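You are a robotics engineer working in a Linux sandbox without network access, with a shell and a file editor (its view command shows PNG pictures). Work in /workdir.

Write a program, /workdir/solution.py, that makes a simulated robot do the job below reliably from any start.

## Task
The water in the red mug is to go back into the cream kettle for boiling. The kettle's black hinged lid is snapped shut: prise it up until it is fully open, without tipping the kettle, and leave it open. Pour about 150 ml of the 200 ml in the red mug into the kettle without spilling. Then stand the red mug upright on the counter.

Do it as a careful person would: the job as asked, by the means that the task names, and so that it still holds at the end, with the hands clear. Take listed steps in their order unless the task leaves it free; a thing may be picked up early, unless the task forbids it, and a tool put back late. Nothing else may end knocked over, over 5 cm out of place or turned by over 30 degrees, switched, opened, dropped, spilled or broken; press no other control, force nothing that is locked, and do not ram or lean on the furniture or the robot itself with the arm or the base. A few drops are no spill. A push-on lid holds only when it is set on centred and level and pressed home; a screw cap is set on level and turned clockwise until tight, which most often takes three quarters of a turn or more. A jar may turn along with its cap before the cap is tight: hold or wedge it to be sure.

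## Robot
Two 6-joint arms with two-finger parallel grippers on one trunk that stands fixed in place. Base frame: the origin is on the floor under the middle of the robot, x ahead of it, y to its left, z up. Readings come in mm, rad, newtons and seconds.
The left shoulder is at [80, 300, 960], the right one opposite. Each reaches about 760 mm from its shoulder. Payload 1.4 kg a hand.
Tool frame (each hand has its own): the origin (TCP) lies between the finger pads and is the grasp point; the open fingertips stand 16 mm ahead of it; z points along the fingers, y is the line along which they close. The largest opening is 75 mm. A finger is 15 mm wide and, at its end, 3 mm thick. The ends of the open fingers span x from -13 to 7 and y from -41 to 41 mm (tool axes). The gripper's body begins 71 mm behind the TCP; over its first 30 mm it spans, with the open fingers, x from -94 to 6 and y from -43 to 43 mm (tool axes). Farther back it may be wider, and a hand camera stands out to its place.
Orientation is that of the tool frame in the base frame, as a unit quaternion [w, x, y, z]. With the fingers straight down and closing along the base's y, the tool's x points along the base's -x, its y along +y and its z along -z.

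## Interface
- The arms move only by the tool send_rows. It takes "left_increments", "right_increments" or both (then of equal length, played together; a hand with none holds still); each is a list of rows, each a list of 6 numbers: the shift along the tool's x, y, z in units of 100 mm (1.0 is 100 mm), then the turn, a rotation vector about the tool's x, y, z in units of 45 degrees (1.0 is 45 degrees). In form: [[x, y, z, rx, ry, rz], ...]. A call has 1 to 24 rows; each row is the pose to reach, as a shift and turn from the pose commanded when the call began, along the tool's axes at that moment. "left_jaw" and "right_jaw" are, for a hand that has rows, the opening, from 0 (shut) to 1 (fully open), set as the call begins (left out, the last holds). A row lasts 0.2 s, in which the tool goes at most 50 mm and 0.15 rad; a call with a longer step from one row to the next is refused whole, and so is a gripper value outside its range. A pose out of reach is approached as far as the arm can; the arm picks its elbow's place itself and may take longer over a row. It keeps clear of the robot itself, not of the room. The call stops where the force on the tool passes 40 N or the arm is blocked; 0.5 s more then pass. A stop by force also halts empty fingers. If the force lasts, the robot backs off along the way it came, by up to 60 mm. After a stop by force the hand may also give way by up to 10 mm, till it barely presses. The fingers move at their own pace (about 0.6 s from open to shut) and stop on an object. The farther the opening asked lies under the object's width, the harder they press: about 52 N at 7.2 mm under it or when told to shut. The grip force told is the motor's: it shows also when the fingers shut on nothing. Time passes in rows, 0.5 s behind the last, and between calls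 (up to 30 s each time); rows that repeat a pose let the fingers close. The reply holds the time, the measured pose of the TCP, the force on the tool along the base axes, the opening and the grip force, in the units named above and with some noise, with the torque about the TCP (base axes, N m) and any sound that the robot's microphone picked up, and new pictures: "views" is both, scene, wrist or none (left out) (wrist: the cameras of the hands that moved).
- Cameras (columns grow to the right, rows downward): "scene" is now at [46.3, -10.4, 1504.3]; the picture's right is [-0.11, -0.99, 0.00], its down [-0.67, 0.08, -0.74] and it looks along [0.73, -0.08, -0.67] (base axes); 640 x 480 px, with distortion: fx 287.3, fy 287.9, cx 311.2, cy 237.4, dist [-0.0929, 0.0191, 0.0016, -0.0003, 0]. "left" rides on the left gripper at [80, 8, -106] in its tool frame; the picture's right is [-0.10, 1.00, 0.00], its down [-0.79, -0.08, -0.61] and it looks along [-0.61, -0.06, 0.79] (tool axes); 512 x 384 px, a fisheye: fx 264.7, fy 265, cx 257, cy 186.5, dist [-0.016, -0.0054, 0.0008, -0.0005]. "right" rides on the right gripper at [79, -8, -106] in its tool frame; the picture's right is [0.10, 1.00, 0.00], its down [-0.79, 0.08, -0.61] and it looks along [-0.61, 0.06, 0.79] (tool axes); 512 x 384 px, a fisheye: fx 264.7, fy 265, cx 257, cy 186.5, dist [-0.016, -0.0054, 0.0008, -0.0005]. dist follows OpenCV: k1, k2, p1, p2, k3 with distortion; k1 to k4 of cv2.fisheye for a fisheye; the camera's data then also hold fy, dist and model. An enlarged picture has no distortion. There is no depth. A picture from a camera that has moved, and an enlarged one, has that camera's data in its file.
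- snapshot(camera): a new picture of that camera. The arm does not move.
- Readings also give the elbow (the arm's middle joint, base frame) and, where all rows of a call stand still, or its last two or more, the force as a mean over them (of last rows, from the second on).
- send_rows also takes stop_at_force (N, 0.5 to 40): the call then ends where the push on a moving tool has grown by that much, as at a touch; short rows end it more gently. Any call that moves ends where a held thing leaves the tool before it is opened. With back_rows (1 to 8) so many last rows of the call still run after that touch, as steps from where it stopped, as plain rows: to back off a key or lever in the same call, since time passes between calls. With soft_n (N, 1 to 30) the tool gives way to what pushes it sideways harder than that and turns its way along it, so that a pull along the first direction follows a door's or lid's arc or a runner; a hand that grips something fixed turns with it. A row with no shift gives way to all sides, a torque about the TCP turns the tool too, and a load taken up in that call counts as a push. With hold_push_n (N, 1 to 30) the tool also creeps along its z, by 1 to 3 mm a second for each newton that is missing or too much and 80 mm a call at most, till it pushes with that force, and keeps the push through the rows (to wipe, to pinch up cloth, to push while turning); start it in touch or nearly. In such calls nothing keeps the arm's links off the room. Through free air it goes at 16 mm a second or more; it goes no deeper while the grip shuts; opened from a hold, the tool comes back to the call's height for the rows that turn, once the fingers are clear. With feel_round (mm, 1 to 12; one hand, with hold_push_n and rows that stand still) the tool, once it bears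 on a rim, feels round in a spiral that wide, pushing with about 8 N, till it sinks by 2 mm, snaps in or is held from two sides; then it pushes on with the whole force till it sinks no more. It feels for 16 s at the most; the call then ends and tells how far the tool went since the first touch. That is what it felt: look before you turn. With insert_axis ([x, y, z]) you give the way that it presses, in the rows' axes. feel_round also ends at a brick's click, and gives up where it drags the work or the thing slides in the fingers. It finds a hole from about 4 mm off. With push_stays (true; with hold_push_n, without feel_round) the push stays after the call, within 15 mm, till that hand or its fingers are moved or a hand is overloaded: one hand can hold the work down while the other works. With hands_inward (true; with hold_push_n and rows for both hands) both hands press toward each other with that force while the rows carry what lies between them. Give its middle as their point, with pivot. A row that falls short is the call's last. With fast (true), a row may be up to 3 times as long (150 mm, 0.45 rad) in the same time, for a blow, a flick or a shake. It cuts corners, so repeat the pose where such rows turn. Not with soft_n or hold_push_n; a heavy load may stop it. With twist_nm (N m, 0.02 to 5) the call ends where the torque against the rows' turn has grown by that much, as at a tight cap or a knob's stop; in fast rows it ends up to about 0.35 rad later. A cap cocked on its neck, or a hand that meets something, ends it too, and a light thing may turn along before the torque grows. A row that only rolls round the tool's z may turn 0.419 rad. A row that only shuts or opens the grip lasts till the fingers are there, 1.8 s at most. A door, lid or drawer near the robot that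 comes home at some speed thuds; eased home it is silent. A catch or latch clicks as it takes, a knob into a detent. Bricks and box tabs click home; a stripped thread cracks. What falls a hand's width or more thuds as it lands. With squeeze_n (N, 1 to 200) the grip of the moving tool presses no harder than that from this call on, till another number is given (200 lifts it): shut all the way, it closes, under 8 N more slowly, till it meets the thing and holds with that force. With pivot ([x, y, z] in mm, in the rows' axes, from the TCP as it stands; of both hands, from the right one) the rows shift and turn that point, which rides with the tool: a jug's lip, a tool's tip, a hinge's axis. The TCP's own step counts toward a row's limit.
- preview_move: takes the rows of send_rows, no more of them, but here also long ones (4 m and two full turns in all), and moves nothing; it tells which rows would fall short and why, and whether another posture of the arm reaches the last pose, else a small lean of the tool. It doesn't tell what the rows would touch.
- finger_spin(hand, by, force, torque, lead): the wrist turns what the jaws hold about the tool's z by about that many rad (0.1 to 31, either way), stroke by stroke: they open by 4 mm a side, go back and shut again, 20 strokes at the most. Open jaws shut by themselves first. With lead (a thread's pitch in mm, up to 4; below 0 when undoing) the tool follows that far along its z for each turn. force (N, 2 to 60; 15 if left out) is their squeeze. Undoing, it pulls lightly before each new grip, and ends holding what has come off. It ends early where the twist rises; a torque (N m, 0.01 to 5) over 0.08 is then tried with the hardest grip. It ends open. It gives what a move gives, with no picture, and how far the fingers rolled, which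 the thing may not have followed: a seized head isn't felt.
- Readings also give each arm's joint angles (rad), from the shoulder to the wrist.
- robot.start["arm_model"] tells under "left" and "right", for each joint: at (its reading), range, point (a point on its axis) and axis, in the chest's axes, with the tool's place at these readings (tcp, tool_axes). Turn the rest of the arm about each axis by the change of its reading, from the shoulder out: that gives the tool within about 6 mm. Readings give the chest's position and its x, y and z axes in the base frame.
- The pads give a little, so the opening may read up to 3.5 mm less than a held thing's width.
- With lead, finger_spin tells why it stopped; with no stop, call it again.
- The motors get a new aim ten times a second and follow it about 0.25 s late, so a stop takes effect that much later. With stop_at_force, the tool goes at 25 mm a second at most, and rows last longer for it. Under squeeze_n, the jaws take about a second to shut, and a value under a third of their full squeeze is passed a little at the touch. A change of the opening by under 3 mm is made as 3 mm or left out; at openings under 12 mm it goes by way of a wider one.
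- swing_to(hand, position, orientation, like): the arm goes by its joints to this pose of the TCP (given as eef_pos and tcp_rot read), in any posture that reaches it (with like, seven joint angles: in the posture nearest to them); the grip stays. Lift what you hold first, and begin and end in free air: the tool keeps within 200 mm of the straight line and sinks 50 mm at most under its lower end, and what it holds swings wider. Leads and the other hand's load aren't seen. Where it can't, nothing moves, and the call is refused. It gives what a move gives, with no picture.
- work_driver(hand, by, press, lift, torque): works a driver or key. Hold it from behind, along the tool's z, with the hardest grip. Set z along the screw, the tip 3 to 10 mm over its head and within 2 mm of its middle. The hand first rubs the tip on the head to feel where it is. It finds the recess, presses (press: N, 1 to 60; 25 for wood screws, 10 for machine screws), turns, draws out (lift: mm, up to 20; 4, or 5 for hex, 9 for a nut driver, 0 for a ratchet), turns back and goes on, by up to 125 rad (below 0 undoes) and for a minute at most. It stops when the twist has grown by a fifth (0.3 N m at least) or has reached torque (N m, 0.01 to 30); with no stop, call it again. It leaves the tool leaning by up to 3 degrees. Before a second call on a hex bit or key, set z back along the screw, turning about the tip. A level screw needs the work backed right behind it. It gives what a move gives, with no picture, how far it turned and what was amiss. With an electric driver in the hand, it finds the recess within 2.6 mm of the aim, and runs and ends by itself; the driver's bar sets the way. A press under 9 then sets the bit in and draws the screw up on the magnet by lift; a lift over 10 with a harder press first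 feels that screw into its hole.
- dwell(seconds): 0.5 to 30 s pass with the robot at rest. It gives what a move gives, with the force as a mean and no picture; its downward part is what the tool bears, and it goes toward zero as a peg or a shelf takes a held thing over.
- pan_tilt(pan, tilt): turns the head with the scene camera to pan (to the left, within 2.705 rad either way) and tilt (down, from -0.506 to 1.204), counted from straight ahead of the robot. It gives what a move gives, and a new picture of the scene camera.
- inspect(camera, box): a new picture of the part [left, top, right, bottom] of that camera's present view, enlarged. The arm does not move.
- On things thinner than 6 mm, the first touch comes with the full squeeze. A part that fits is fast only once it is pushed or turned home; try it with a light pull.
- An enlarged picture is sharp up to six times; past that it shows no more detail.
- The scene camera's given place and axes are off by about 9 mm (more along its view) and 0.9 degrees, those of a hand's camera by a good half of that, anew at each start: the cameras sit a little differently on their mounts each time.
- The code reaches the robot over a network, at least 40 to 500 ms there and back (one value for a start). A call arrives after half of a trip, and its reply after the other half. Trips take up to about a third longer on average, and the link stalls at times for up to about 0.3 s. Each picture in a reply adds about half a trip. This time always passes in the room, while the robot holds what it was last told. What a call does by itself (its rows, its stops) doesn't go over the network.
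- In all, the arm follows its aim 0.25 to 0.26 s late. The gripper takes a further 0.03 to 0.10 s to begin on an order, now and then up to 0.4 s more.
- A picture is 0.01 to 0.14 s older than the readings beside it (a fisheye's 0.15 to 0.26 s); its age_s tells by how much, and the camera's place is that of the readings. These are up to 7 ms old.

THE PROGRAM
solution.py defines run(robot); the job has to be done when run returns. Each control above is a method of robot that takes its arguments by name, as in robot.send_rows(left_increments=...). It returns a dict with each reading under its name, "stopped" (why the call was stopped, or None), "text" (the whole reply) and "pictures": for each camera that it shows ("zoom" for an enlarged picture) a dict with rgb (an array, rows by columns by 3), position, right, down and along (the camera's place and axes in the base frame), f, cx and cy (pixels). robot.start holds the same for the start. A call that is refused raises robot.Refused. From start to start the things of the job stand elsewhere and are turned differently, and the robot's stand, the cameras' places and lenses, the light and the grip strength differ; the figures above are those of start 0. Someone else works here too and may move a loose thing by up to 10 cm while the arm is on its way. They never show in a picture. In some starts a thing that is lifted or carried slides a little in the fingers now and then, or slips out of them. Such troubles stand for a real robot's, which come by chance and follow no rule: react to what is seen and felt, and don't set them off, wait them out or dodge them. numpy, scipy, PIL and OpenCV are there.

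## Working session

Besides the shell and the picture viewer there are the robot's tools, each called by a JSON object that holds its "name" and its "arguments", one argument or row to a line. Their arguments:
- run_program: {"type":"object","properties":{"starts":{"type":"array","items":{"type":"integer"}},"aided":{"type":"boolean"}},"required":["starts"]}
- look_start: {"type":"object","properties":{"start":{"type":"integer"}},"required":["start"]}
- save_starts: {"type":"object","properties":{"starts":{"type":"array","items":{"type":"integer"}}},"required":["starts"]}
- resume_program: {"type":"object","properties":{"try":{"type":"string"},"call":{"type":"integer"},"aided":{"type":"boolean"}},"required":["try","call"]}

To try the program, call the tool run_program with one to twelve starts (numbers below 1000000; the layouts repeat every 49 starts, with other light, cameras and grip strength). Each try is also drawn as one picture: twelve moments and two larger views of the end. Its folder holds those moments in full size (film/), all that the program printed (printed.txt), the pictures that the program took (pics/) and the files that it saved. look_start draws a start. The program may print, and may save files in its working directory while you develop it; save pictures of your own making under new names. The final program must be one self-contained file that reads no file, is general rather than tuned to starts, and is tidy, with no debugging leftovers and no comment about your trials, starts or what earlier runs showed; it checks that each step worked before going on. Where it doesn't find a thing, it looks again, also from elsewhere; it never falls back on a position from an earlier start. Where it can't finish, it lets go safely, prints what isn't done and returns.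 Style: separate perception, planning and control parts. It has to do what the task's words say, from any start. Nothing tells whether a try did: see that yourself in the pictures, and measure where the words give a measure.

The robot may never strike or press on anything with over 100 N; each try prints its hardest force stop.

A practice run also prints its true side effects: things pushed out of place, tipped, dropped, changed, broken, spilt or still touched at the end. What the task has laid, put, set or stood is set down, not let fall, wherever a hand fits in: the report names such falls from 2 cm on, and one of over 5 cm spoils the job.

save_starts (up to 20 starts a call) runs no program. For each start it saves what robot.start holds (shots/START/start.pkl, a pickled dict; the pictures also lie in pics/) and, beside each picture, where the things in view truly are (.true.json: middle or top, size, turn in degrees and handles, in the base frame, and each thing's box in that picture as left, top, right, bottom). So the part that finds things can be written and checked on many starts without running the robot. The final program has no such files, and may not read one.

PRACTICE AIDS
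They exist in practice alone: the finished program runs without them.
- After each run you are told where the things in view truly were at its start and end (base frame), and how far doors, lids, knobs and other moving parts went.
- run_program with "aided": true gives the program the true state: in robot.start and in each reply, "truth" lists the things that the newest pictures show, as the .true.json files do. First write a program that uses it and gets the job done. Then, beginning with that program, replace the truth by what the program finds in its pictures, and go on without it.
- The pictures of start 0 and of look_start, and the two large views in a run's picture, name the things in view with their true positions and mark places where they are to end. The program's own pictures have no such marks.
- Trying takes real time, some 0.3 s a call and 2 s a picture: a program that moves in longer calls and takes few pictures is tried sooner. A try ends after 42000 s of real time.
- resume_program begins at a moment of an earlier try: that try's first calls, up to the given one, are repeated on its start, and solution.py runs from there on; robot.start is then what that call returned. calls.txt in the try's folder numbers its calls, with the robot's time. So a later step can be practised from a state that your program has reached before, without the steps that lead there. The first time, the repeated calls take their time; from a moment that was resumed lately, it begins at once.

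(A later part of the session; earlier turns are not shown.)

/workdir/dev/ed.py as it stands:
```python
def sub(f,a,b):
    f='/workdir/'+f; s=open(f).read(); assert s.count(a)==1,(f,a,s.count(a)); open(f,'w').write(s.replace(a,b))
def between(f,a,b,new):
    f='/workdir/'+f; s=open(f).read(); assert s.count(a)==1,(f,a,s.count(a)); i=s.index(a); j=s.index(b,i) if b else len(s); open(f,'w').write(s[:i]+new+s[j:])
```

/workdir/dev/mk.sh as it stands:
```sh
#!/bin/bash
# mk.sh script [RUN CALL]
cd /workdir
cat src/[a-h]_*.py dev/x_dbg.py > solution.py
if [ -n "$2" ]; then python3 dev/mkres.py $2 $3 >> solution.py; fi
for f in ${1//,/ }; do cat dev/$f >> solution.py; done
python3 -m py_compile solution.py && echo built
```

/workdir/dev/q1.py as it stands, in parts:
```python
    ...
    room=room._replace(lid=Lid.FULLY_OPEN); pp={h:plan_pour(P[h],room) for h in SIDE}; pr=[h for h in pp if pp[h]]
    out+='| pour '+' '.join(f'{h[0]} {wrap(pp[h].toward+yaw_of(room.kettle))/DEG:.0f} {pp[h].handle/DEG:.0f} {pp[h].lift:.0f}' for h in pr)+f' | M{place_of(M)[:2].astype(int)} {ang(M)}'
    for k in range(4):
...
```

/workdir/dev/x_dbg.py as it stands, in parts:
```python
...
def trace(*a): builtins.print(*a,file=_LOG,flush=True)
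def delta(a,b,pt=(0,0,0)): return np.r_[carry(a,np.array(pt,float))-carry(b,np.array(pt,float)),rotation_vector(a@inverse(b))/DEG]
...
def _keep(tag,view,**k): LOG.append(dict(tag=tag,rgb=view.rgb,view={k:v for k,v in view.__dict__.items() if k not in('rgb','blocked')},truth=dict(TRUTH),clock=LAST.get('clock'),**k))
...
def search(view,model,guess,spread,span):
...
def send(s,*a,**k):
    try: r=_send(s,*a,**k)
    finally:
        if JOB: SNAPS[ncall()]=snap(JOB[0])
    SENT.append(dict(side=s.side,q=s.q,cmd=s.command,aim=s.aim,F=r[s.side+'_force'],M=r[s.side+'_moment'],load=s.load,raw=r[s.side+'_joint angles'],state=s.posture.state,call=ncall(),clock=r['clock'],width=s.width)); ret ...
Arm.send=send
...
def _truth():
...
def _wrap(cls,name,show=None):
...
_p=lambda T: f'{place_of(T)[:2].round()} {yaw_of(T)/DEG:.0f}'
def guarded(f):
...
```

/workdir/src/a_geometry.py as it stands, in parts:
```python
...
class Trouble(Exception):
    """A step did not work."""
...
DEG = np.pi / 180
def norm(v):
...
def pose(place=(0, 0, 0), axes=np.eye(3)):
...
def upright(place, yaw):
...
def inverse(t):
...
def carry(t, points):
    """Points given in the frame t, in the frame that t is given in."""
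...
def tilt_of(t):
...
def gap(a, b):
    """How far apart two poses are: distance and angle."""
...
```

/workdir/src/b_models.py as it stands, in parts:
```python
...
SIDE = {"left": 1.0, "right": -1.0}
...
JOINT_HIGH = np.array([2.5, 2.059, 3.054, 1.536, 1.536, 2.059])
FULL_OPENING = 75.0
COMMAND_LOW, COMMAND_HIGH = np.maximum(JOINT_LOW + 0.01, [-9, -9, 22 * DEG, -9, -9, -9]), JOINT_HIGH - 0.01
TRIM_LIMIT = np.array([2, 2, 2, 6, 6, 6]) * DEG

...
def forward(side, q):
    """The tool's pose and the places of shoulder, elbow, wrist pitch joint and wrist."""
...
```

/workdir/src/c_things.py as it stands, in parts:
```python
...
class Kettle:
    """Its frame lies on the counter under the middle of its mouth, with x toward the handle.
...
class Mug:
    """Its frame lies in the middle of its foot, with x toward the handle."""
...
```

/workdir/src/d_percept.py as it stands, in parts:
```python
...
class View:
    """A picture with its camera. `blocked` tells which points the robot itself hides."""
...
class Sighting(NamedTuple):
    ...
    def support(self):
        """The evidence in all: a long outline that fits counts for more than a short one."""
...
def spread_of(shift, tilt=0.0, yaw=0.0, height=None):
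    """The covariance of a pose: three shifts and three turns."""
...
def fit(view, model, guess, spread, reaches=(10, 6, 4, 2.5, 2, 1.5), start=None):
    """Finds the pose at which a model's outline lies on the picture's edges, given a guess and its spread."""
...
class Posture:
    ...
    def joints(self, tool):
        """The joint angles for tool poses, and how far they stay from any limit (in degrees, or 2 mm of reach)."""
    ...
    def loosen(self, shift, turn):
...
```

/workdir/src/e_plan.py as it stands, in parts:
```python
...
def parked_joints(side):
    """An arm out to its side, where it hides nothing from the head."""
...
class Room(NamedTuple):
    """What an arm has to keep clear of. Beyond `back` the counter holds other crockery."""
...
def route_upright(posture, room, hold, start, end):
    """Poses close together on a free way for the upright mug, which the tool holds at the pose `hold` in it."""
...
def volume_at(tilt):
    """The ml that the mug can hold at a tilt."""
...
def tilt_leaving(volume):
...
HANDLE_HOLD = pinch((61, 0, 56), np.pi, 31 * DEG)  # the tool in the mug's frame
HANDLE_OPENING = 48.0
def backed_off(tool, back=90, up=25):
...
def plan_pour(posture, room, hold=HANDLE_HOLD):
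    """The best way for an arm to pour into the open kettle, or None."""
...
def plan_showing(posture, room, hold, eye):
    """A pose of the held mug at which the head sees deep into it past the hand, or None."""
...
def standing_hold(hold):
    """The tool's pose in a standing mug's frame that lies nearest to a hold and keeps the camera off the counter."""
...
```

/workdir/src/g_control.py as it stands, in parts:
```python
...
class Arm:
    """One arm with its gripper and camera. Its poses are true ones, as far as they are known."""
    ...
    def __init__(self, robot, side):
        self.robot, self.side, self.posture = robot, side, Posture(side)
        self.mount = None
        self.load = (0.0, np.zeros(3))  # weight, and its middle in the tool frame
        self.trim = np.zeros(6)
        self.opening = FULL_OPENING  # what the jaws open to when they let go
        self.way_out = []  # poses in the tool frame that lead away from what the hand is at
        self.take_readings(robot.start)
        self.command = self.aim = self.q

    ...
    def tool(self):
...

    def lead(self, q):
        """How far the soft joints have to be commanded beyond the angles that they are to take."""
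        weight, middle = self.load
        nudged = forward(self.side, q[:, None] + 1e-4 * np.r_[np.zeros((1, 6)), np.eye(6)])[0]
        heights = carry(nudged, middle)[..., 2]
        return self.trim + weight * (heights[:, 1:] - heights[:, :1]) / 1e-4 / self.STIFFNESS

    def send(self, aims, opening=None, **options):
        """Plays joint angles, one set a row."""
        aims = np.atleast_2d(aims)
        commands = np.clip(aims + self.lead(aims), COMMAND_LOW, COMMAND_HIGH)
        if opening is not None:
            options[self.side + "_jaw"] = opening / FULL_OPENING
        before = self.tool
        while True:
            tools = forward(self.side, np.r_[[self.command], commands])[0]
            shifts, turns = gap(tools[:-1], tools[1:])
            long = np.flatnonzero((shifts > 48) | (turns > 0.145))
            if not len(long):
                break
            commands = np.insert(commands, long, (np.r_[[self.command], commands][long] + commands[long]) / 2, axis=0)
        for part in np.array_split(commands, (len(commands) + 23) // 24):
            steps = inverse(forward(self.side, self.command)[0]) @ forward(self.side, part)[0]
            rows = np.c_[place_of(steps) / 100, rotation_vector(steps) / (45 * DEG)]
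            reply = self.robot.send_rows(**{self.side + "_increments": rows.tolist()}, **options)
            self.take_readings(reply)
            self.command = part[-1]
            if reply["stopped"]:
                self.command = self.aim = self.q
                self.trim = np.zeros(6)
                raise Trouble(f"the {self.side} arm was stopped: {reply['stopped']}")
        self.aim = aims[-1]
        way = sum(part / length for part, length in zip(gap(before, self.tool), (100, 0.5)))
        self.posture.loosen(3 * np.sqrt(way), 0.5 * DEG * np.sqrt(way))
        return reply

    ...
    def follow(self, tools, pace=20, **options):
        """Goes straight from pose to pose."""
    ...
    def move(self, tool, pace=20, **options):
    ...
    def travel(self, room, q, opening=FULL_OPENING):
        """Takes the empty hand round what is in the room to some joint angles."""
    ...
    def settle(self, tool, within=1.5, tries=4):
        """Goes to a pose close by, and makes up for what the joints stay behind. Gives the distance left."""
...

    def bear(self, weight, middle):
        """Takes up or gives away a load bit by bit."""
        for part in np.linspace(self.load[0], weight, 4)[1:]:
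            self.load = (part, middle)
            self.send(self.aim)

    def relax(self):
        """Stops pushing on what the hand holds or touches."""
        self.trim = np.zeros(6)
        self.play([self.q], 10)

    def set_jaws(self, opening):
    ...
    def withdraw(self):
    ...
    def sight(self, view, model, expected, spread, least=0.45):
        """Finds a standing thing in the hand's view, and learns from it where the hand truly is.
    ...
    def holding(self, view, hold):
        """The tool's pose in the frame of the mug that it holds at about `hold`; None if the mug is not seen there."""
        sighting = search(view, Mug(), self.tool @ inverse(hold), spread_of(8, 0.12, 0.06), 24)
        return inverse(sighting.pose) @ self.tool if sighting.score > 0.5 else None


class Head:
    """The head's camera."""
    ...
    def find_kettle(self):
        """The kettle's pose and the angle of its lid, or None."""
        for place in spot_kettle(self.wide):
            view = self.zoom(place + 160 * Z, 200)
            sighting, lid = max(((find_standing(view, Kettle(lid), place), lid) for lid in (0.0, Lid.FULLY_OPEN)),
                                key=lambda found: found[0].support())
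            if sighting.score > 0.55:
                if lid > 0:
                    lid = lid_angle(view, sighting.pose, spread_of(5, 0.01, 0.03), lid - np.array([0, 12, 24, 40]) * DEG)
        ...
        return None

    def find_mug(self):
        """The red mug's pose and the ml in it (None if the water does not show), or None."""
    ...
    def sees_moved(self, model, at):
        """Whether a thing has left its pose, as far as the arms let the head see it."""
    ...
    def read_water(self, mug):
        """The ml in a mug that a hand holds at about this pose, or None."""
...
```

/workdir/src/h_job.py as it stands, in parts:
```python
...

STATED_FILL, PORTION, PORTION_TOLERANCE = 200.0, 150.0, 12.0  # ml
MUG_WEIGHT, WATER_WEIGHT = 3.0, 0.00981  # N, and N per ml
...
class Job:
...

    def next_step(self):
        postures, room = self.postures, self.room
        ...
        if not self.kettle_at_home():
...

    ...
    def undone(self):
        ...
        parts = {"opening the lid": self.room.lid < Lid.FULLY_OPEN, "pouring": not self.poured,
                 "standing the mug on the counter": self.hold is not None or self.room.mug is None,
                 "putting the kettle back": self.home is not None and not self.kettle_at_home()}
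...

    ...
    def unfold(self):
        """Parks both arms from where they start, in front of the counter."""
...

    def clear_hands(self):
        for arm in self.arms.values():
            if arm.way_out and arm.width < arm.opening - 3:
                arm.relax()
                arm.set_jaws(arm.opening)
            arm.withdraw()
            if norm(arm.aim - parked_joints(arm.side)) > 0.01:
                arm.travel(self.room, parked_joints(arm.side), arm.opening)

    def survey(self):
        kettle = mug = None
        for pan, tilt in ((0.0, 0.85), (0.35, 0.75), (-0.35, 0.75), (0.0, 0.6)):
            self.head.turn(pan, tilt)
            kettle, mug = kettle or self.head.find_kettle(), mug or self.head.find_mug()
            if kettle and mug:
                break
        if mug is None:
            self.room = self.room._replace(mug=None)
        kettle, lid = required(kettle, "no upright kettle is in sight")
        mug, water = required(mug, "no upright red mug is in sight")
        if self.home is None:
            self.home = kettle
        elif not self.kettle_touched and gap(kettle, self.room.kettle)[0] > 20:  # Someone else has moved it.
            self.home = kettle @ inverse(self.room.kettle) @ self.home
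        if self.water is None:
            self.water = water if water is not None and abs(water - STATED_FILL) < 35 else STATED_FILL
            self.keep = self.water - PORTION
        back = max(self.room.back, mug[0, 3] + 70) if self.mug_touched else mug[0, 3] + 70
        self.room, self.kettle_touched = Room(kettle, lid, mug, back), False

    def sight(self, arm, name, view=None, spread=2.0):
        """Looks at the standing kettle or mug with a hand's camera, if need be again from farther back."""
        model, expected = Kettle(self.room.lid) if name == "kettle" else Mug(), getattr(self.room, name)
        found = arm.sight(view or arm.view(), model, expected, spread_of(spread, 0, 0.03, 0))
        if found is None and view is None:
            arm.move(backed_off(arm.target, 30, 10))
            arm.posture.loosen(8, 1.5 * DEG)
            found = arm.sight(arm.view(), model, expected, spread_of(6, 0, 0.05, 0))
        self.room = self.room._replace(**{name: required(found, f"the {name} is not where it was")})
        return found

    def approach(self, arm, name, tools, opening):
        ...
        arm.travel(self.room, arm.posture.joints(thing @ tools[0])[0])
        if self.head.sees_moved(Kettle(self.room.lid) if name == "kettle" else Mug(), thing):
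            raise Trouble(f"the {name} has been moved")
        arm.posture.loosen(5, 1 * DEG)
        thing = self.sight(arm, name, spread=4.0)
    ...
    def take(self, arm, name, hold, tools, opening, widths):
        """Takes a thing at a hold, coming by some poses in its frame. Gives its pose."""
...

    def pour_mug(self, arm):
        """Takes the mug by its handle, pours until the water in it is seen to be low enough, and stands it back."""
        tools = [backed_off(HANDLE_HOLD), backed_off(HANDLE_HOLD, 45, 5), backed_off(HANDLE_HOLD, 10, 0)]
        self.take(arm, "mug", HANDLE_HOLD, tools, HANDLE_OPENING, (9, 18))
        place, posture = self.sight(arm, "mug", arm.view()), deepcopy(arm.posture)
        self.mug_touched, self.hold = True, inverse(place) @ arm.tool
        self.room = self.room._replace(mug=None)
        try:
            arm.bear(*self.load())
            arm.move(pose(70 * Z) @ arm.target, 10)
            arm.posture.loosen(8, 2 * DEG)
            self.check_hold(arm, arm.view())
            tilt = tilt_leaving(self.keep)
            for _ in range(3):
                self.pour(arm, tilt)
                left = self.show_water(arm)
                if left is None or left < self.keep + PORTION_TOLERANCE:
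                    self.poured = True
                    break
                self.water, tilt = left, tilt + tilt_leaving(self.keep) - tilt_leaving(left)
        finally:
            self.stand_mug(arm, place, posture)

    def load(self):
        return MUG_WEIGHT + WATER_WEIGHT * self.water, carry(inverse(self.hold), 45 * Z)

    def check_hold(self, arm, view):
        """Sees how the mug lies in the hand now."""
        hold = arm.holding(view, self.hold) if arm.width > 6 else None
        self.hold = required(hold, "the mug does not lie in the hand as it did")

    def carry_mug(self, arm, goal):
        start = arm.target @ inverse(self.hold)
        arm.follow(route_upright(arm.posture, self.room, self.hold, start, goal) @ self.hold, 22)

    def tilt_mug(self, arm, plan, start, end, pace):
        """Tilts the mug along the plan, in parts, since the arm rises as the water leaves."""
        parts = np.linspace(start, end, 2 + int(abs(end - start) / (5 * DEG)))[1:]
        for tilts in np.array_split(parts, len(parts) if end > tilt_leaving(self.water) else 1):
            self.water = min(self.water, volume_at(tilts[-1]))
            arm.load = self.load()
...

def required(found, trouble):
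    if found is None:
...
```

```bash
cd /workdir; sed -i 's/{wrap(pp\[h\].toward+yaw_of(room.kettle))\/DEG:.0f} {pp\[h\].handle\/DEG:.0f} {pp\[h\].lift:.0f}/{wrap(pp[h].toward)\/DEG:.0f} {pp[h].handle\/DEG:.0f} s{pp[h].shy:.0f} l{pp[h].lift:.0f}/' dev/q1.py; (dev/r q1 $(seq 0 2 48) > out/q1a.txt &  dev/r q1 $(seq 1 2 48) > out/q1b.txt; wait); sort -n out/q1a.txt out/q1b.txt
```

```text
 0 K[580 157]  127 TURN l 67 dx0 | prise l -45 1 | pour l 10 90 s10 l12 | M[569 -74] 64 slide r [0 0] 144 p33 take l 14 1.4
 1 K[446  49]  115 | prise r -40 1 | pour r 30 90 s10 l0 | M[ 430 -187] -146 take r 14 0.7
 2 K[541 171]  120 TURN l 90 dx0 | prise r -50 1 | pour l 0 90 s10 l12 | M[ 599 -121] 11 slide r [-70 -40] 111 p33 take l 14 1.4
 3 K[464 148]   88 | prise r -30 1 | pour l 20 75 s10 l0 r 40 90 s10 l0 | M[ 426 -179] 92 slide r [0 0] 122 p60 take l 14 1.3
 4 K[541 279]  -78 | prise l 40 -1 | pour l -30 -90 s10 l0 | M[439  20] 62 slide l [0 0] 122 p45 take l 14 1.1
 5 K[401 175]  -89 | prise l 40 -1 | pour l -30 -90 s10 l0 | M[ 451 -164] -172 slide r [0 0] 158 p60 take l 14 1.1
 6 K[498 212]  -87 | prise l 40 -1 | pour l -30 -90 s10 l0 | M[ 499 -123] -66 slide r [0 0] -176 p33 slide r [0 0] 164 p60 take l 14 1.3
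 7 K[551 188]   -2 | prise l -20 1 | pour l 60 90 s16 l0 | M[ 674 -144] -63 slide r [-130   40] -123 p33 slide r [0 0] 167 p45 take l 14 0.7
 8 K[544 208]  121 TURN l 71 dx0 | prise l -40 1 | pour l 10 90 s10 l12 | M[475 -91] 82 slide r [0 0] 122 p60 take l 14 1.6
 9 K[545 -31]   77 | prise r -25 1 | pour r 30 90 s10 l0 | M[ 586 -246] 115 slide r [0 0] 165 p45 take r 14 0.7
10 K[516 146]  -56 | prise l 20 -1 | pour l -30 -90 s10 l0 | M[ 470 -147] 65 slide r [0 0] 125 p60 take l 14 1.0
11 K[542 172]  100 TURN l 90 dx0 | prise r -50 1 | pour l 0 90 s10 l12 | M[ 539 -127] 23 slide r [-10   0] 123 p33 take l 14 1.4
12 K[493  74]   55 | prise r -20 1 | pour l 10 90 s10 l12 r 50 90 s16 l0 | M[ 409 -218] 93 slide r [0 0] 123 p60 take l 14 1.4
13 K[565  78]  103 | prise r -50 1 | pour r 20 75 s10 l0 | M[ 553 -299] 111 slide r [0 0] 141 p45 take r 14 0.6
14 K[576  90]   54 | prise l -45 1 | pour l 10 90 s10 l12 r 70 75 s10 l0 | M[ 634 -254] 109 slide r [0 0] 149 p33 take r 14 0.6
15 K[535 145]    7 | prise l -20 1 | pour l 40 90 s10 l0 r -50 -75 s10 l0 | M[ 564 -139] -66 slide r [-20   0] -126 p45 take r 14 0.8
16 K[581  45]   95 | prise r -45 1 | pour r 20 75 s10 l0 | M[ 597 -162] -55 slide r [0 0] -135 p33 take r 14 0.5
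17 K[544 193]   83 | prise l -50 1 | pour l 10 90 s10 l12 | M[ 531 -101] 161 take l 14 0.4
18 K[525 163] -173 TURN r -103 dx0 | prise l 45 -1 | pour l -20 -90 s10 l12 | M[ 568 -150] 84 slide r [-30   0] 144 p45 take l 14 1.4
19 K[598 156]  134 TURN l 64 dx0 | prise l -45 1 | pour l 10 90 s10 l12 | M[ 692 -190] -68 slide r [-100   80] -108 p33 slide r [0 0] 172 p33 slide r [0 0] 152 p33 take l 14 1.0
20 K[581  94]  143 TURN l 93 dx0 | prise r -50 1 | pour r 30 75 s16 l0 | M[ 559 -199] 90 slide r [0 0] 150 p45 take r 14 1.1
21 K[547 150]   80 | prise r -45 1 | pour l 20 75 s10 l0 | M[ 535 -108] -143 slide r [0 0] 167 p45 take l 14 0.5
22 K[556 123]   90 | prise r -45 1 | pour l -20 105 s22 l24 r 30 75 s16 l0 | M[ 558 -120] 180 take r 14 0.3
23 K[597 210]  178 TURN l -92 dx0 | prise l 45 -1 | pour l -10 -90 s10 l12 | M[ 699 -152] 179 slide r [-110   40] 149 p33 take l 14 0.9
24 K[569 244] -175 TURN l -95 dx-25 | prise l 45 -1 | pour l -10 -90 s10 l12 | M[450 -13] -105 slide r [0 0] 175 p45 take l 14 2.3
25 K[609 172] -101 | prise l 50 -1 | pour l -10 -90 s16 l0 | M[ 525 -167] 82 slide r [0 0] 122 p45 take l 14 0.6
26 K[499 187]  -96 | prise l 40 -1 | pour l -30 -90 s10 l0 | M[ 437 -109] -105 slide r [0 0] 165 p45 take l 14 1.1
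27 K[551  63]  101 | prise r -40 1 | pour r 20 90 s16 l0 | M[ 424 -194] -88 slide r [0 0] -138 p60 take r 14 1.2
28 K[464 196]  -77 | prise l 30 -1 | pour l -30 -90 s10 l0 | M[ 583 -153] -123 slide r [ 0 40] 157 p33 take l 14 0.9
29 K[531 119] -149 TURN l -109 dx0 | prise l 45 -1 | pour l -10 -90 s10 l12 | M[384 -92] -87 slide r [ 30 -40] 153 p33 take l 14 1.8
30 K[564 144]   98 TURN l 78 dx0 | prise r -50 1 | pour l 0 90 s10 l24 | M[ 591 -146] 60 slide r [-20   0] 140 p33 take l 14 1.7
31 K[536 295] -132 TURN l -82 dx0 | prise l 40 -1 | pour l -30 -90 s10 l0 | M[510 -54] -166 take l 10 1.0
32 K[559 178]   69 | prise l -45 1 | pour l 10 90 s10 l12 | M[ 636 -159] -128 slide r [-90  40] 162 p33 take l 14 0.5
33 K[526 219] -128 TURN r -98 dx0 | prise l 45 -1 | pour l -20 -90 s10 l12 | M[ 438 -139] 28 slide r [0 0] 108 p45 take l 14 1.7
34 K[589 116]  -79 | prise l 35 -1 | pour l -30 -90 s10 l0 | M[ 486 -122] -38 slide r [0 0] 72 p33 slide r [0 0] 122 p60 take l 14 1.5
35 K[554 135]   82 | prise r -45 1 | pour l 0 90 s10 l12 r 40 75 s22 l0 | M[ 644 -178] 98 slide r [-50   0] 158 p33 take r 14 0.4
36 K[512  57]   19 | prise r 20 -1 | pour l 30 90 s10 l0 r -50 -90 s10 l0 | M[ 567 -181] -130 take r 14 0.6
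37 K[566 143]   33 | prise l -25 1 | pour l 30 90 s10 l0 | M[ 567 -202] 15 slide r [-10  40] 125 p33 take l 14 0.6
38 K[507 163]  -73 | prise l 25 -1 | pour l -30 -90 s10 l0 | M[ 512 -257] 160 slide r [-20  40] 140 p60 take l 14 0.9
39 K[597 110]  -48 | prise l 20 -1 | pour l -40 -90 s10 l0 | M[ 689 -205] -78 slide r [-100   80] -118 p33 slide r [0 0] 162 p33 take l 13 0.4
40 K[539 282]  102 TURN l 82 dx0 | prise l -45 1 | pour l 10 90 s10 l12 | M[429  32] 85 slide l [0 0] 115 p60 take l 14 1.8
41 K[562 184] -162 TURN r -92 dx0 | prise l 40 -1 | pour l -20 -90 s10 l12 | M[ 647 -135] 103 slide r [-50  40] 153 p33 take l 14 1.1
42 K[505 152]   56 | prise l -35 1 | pour l 30 90 s10 l0 r 70 75 s10 l0 | M[ 617 -204] 14 slide r [-120    0] 124 p33 take l 14 1.1
43 K[519 122]  135 TURN l 105 dx0 | prise r -45 1 | pour r 20 75 s10 l0 | M[ 489 -188] -107 slide r [0 0] -127 p60 take r 14 1.8
44 K[569 167]    2 | prise l -20 1 | pour l 50 90 s10 l0 | M[ 657 -187] 116 slide r [-100   40] 126 p33 take l 14 0.6
45 K[538 119]  -89 | prise l 35 -1 | pour l -30 -90 s10 l0 | M[ 575 -212] -10 slide r [-50  40] 90 p33 slide r [0 0] 130 p45 take l 14 0.9
46 K[581  12]   68 | prise r -30 1 | pour r 40 90 s10 l0 | M[ 568 -287] 70 slide r [0 0] 140 p45 take r 14 0.4
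47 K[604 123]   90 TURN l 70 dx-25 | prise l -50 1 | pour l 0 105 s10 l12 | M[479 -80] -177 take l 14 1.3
48 K[541 193] -153 TURN r -103 dx0 | prise l 50 -1 | pour l -10 -90 s10 l12 | M[612 -74] -163 slide r [-40   0] 167 p33 take l 14 0.9
```

```bash
cd /workdir/dev; python3 - <<'EOF'
from ed import *
G='src/g_control.py'; H='src/h_job.py'
between(G,'    def lead(self, q):','        if opening is not None:','''    def lead(self, q, weights):
        """How far the soft joints have to be commanded beyond the angles that they are to take."""
        nudged = forward(self.side, q[:, None] + 1e-4 * np.r_[np.zeros((1, 6)), np.eye(6)])[0]
        heights = carry(nudged, self.load_middle)[..., 2]
        return self.trim + np.reshape(weights, (-1, 1)) * (heights[:, 1:] - heights[:, :1]) / 1e-4 / self.STIFFNESS

    def send(self, aims, opening=None, weights=None, **options):
        """Plays joint angles, one set a row; with `weights` the load changes from row to row."""
        aims, weights = np.atleast_2d(aims), [self.weight] if weights is None else weights
        commands, self.weight = np.clip(aims + self.lead(aims, weights), COMMAND_LOW, COMMAND_HIGH), weights[-1]
''')
sub(G,"self.load = (0.0, np.zeros(3))  # weight, and its middle in the tool frame","self.weight, self.load_middle = 0.0, np.zeros(3)  # the load, and its middle in the tool frame")
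between(G,'    def bear(self, weight, middle):','    def relax(self):','''    def bear(self, weight):
        """Takes up or gives away a load bit by bit."""
        self.send([self.aim] * 6, weights=np.linspace(self.weight, weight, 7)[1:])

    def set_down(self, tool):
        """Lowers the load to a pose and presses it lightly until it sinks no more. Gives the height left."""
        self.settle(pose(25 * Z) @ tool, 3)
        self.move(tool, 5)
        self.trim = np.zeros(6)
        self.bear(0.0)
        for depth in (8, 16, 24, 32):
            before = self.tool[2, 3]
            self.move(pose(-depth * Z) @ tool, 5)
            if before - 3 < self.tool[2, 3] < tool[2, 3] + 4:
                break
        return self.tool[2, 3] - tool[2, 3]

''')
sub(G,'''search(view, Mug(), self.tool @ inverse(hold), spread_of(8, 0.12, 0.06), 24)''','''find_held(view, self.tool @ inverse(hold), carry(self.tool, PADS))''')
sub('src/b_models.py','FULL_OPENING = 75.0\n','FULL_OPENING = 75.0\nPADS = np.array([-8.0, 0.0, -18.0])  # the point of the tool frame about which a pinched handle swings\n')
sub(G,'key=lambda found: found[0].support())','key=lambda found: found[0].support() + 8 * found[1])')

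between(H,'STATED_FILL, PORTION','    def next_step(self):','''STATED_FILL, PORTION, PORTION_TOLERANCE = 200.0, 150.0, 15.0  # ml
MUG_WEIGHT, WATER_WEIGHT = 3.0, 0.00981  # N, and N per ml
HEAD_WAYS = ((0.0, 0.85), (0.35, 0.75), (-0.35, 0.75), (0.0, 0.6))  # pan and tilt
MOST_STEPS, MOST_TROUBLES = 24, 8


class Taken(NamedTuple):
    """The arm that holds the mug, where it took it, and its posture there."""
    arm: Arm
    place: np.ndarray
    posture: Posture


class Job:
    """Clears the hands, looks, picks the next step from what it sees and does it; until all is done."""

    def __init__(self, robot):
        self.arms = {side: Arm(robot, side) for side in SIDE}
        self.postures = {side: arm.posture for side, arm in self.arms.items()}
        self.head = Head(robot, self.arms.values())
        self.room = Room()
        self.home, self.kettle_touched, self.mug_touched = None, False, False
        self.water = self.keep = None  # the ml in the mug, and the ml that are to stay in it
        self.tipped_to, self.poured = None, False
        self.taken = self.hold = None  # while a hand holds the mug; the hold is the tool's pose in the mug's frame

    def run(self):
        self.unfold()
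        troubles = 0
        for _ in range(MOST_STEPS):
            try:
                self.clear_hands()
                self.survey()
                step = self.next_step()
                if step is None:
                    return
                step()
            except Trouble as trouble:
                print(f"Trouble: {trouble}.")
                self.look_round(HEAD_WAYS[:1])
                troubles += 1
                if troubles == MOST_TROUBLES:
                    break
        self.clear_hands()
        raise Trouble("too many tries")

''')
sub(H,'self.hold is not None or self.room.mug is None','self.room.mug is None')
between(H,'    def clear_hands(self):','    def sight(self, arm, name','''    def clear_hands(self):
        """Stands the mug if it is held, lets go of everything and parks the arms."""
        if self.taken:
            self.stand_mug()
        for arm in self.arms.values():
            if arm.way_out and arm.width < arm.opening - 3:
                arm.relax()
                arm.set_jaws(arm.opening)
            arm.withdraw()
            if norm(arm.aim - parked_joints(arm.side)) > 0.01:
                arm.travel(self.room, parked_joints(arm.side), arm.opening)

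    def look_round(self, ways):
        """Notes where the head finds the kettle and the standing mug. Gives both finds, or None for each."""
        kettle = mug = None
        for pan, tilt in ways:
            self.head.turn(pan, tilt)
            kettle, mug = kettle or self.head.find_kettle(), mug or (None if self.taken else self.head.find_mug())
            if kettle and mug:
                break
        if kettle:
            if self.home is None:
                self.home = kettle[0]
            elif not self.kettle_touched and gap(kettle[0], self.room.kettle)[0] > 20:  # Someone else has moved it.
                self.home = kettle[0] @ inverse(self.room.kettle) @ self.home
            self.room = self.room._replace(kettle=kettle[0])
        if mug:
            back = mug[0][0, 3] + 70
            self.room = self.room._replace(mug=mug[0], back=max(back, self.room.back) if self.mug_touched else back)
        return kettle, mug

    def survey(self):
        """Takes in how things stand, with the arms out of the way."""
        self.room = self.room._replace(mug=None)
        kettle, mug = self.look_round(HEAD_WAYS)
        self.room, self.kettle_touched = self.room._replace(lid=required(kettle, "no upright kettle is in sight")[1]), False
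        water = required(mug, "no upright red mug is in sight")[1]
        if self.water is None:
            self.water = water if water is not None and abs(water - STATED_FILL) < 35 else STATED_FILL
            self.keep = self.water - PORTION

    def check_unmoved(self, name):
        if self.head.sees_moved(self.model(name), getattr(self.room, name)):
            raise Trouble(f"the {name} has been moved")

    def model(self, name):
        return Kettle(self.room.lid) if name == "kettle" else Mug()

''')
sub(H,'model, expected = Kettle(self.room.lid) if name == "kettle" else Mug(), getattr(self.room, name)','model, expected = self.model(name), getattr(self.room, name)')
sub(H,'''        if self.head.sees_moved(Kettle(self.room.lid) if name == "kettle" else Mug(), thing):
            raise Trouble(f"the {name} has been moved")
''','''        self.check_unmoved(name)
''')
between(H,'    def pour_mug(self, arm):','def required(','''    def pour_mug(self, arm):
        """Takes the mug by its handle, and pours until the water in it is seen to be low enough."""
        self.take_mug(arm)
        for _ in range(3):
            if self.tipped_to is None:
                self.pour(arm, tilt_leaving(self.keep))
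            left = self.show_water(arm)
            if left is None or left < self.keep + PORTION_TOLERANCE:
                self.poured = True
                return
            self.water = left
            self.pour(arm, self.tipped_to + tilt_leaving(self.keep) - tilt_leaving(left))

    def take_mug(self, arm):
        tools = [backed_off(HANDLE_HOLD), backed_off(HANDLE_HOLD, 45, 5), backed_off(HANDLE_HOLD, 10, 0)]
        self.take(arm, "mug", HANDLE_HOLD, tools, HANDLE_OPENING, (9, 18))
        self.mug_touched, place = True, self.sight(arm, "mug", arm.view())
        self.taken, self.hold = Taken(arm, place, deepcopy(arm.posture)), inverse(place) @ arm.tool
        self.room, arm.load_middle = self.room._replace(mug=None), carry(inverse(self.hold), 45 * Z)
        arm.bear(weight_with(self.water))
        arm.move(pose(70 * Z) @ arm.target, 10)
        arm.posture.loosen(8, 2 * DEG)
        self.check_hold(arm, arm.view())

    def check_hold(self, arm, view):
        """Sees how the mug lies in the hand now, and that this is still good to pour with."""
        self.hold = required(arm.holding(view, self.hold), "the mug is not seen in the hand")
        shift, turn = gap(self.hold, HANDLE_HOLD)
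        if shift > 18 or turn > 25 * DEG:
            raise Trouble("the mug has slid in the fingers")

    def carry_mug(self, arm, goal, hold):
        arm.follow(route_upright(arm.posture, self.room, hold, arm.target @ inverse(hold), goal) @ hold, 22)

    def pouring_tools(self, plan, tilts):
        return self.room.kettle @ np.array([plan.mug(tilt) for tilt in tilts]) @ self.hold

    def pour(self, arm, last):
        """Tilts the mug over the kettle until the water nearly runs, looking at both on the way; tips it; and rights it."""
        self.check_unmoved("kettle")
        plan = required(plan_pour(arm.posture, self.room, self.hold), "the mug cannot be poured as it lies in the hand")
        self.carry_mug(arm, self.room.kettle @ plan.mug(0.0), self.hold)
        self.check_unmoved("kettle")
        arm.posture.loosen(8, 2 * DEG)
        tilt = 0.0
        try:
            for stop in (0.0, 25 * DEG, min(38 * DEG, tilt_leaving(self.water) - 8 * DEG)):
                if stop > tilt:
                    way, tilt = np.linspace(tilt, stop, 5)[1:], stop
                    arm.follow(self.pouring_tools(plan, way), 15)
                view = arm.view()
                self.check_hold(arm, view)
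                self.sight(arm, "kettle", view)
                left = arm.settle(self.pouring_tools(plan, [stop])[0], 3)
            if left > 8:
                raise Trouble("the mug does not get over the kettle's mouth")
            self.tip(arm, plan, tilt, last)
        finally:
            arm.follow(self.pouring_tools(plan, np.linspace(tilt, 0, 6)), 18)

    def tip(self, arm, plan, first, last):
        """Tips the mug to a last tilt, lets the water run and tips it back. Briskly: a trickle would cling to its wall."""
        tilts = first + (last - first) * np.array([0.11, 0.25, 0.42, 0.58, 0.72, 0.83, 0.92, 0.97] + [1] * 5)
        aims, margins = arm.posture.joints(self.pouring_tools(plan, tilts))
        if margins.min() < 1:
            raise Trouble("the arm cannot tip the mug far enough")
        waters = np.minimum(self.water, volume_at(np.r_[first, tilts[:-1]]))
        self.tipped_to, self.water = last, waters[-1]
        arm.send(aims, weights=weight_with(waters))
        arm.send(np.r_[aims[-3:], aims[[5, 3, 2, 1, 0, 0, 0]]])

    def show_water(self, arm):
        """The ml that the head sees in the held mug, or None."""
        mug = plan_showing(arm.posture, self.room, self.hold, self.head.wide.eye)
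        if mug is None:
            return None
        self.carry_mug(arm, mug, self.hold)
        self.note_hold(arm)
        return self.head.read_water(arm.tool @ inverse(self.hold))

    def note_hold(self, arm):
        """Tells whether the mug is seen in the hand, and notes how it lies there."""
        hold = arm.holding(arm.view(), self.hold)
        if hold is not None:
            self.hold = hold
        return hold is not None

    def stand_mug(self):
        """Stands the mug where it was taken, with the posture that the arm had there."""
        arm, place, posture = self.taken
        if arm.width > 6:
            arm.posture.state, arm.posture.spread = posture.state, posture.spread.copy()
            arm.weight = weight_with(self.water)
            self.carry_mug(arm, pose(55 * Z) @ place, standing_hold(self.hold))
            slack = 15 if self.note_hold(arm) else 45
            if abs(arm.set_down(place @ standing_hold(self.hold))) > slack:
                raise Trouble("the mug does not come to rest on the counter")
        arm.weight, self.taken, self.hold = 0.0, None, None
        self.room = self.room._replace(mug=place)


def weight_with(water):
    return MUG_WEIGHT + WATER_WEIGHT * water


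''')
sub(G,'''        sighting = find_held(view''','''        if self.width < 6:
            return None
        sighting = find_held(view''')
EOF
sed -i 's/load=s.load,/load=(s.weight,s.load_middle),/' x_dbg.py
cat > j0.py <<'EOF'


_wrap(Job,'survey',lambda s,r: f'K{_p(s.room.kettle)} lid {s.room.lid/DEG:.0f} M{_p(s.room.mug)} water {s.water:.0f}')
for _n in ('slide_kettle','slide_mug'): _wrap(Job,_n,lambda s,r,p: f'{p.side} goal {_p(p.goal)} pitch {np.arcsin(-p.hold[2,2])/DEG:.0f} left {delta(s.arms[p.side].tool,s.arms[p.side].target)}')
_wrap(Job,'open_lid',lambda s,r,p: f'{p.side} {p.skew/DEG:.0f} {p.face}')
_wrap(Job,'take',lambda s,r,a,*x: f'{a.side} width {a.width}')
_wrap(Job,'pour_mug'); _wrap(Job,'stand_mug'); _wrap(Job,'show_water',lambda s,r,a: r); _wrap(Arm,'set_down',lambda s,r,t: f'{r:.1f} {delta(s.tool,t)}')
_wrap(Job,'tip',lambda s,r,a,p,t0,t1: f'{a.side} {np.array(p)/[DEG,DEG,1,1]} {t0/DEG:.1f}->{t1/DEG:.1f}')
_wrap(Head,'sees_moved',lambda s,r,*a: r)
_h=Arm.holding
def holding(a,v,hold):
    h=_h(a,v,hold)
    if h is None: trace('   hold None w',a.width)
    else: trace('   hold',delta(h,HANDLE_HOLD),'w',a.width,'tilt',round(tilt_of(a.tool@inverse(h))/DEG,1),'lag',delta(a.tool,a.target),'true',TRUTH.get('mug',{}).get('tilt'))
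    return h
Arm.holding=holding
_fh=find_held
def find_held(view,mug,pads):
    r=_fh(view,mug,pads); trace('   held',round(r.score,2)); _keep('held',view,guess=mug,found=r.pose,model='Mug',score=r.score,pads=pads); return r
def lid_angle(view,kettle,spread,angles):
    f=[fit(view,Kettle(a),kettle,spread) for a in angles]; sup=np.array([x.support() for x in f]); i=sup.argmax()
    trace('   lid_angle',angles[i]/DEG,sup.round(),round(f[i].score,2),_truth()); _keep('lid',view,guess=kettle,found=f[i].pose,model='Kettle',lid=angles[i],score=f[i].score); return angles[i]
_fs=find_standing
def find_standing(view,model,place):
    r=_fs(view,model,place); trace('   standing',type(model).__name__,round(getattr(model,'lid',0),1),round(r.score,2),round(r.support())); _keep('standing',view,guess=upright(place,0.),found=r.pose,model=type(model).__name__,lid=getattr(model,'lid',0),score=r.score); return r
_s2=Arm.send
def send2(s,aims,opening=None,weights=None,**k):
    if weights is not None and len(weights)>8:
        r=_s2(s,aims,opening,weights,views='wrist',**k); _keep('flow',View(r['pictures'][s.side])); J=JOB[0]
        trace('   flow est tilt',round(tilt_of(s.tool@inverse(J.hold))/DEG,1),'lag',delta(s.tool,s.target),_truth()); return r
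    return _s2(s,aims,opening,weights,**k)
Arm.send=send2
_print=print
def print(*a): _print(*a); trace('PRINT',*a)
EOF
cat > j1.py <<'EOF'
run=guarded(run)
EOF
cd ..; dev/mk.sh j0.py,j1.py; sed -n '/def clear_hands/,/def approach/p' src/h_job.py | head -80 >/dev/null
```

```text
built
```

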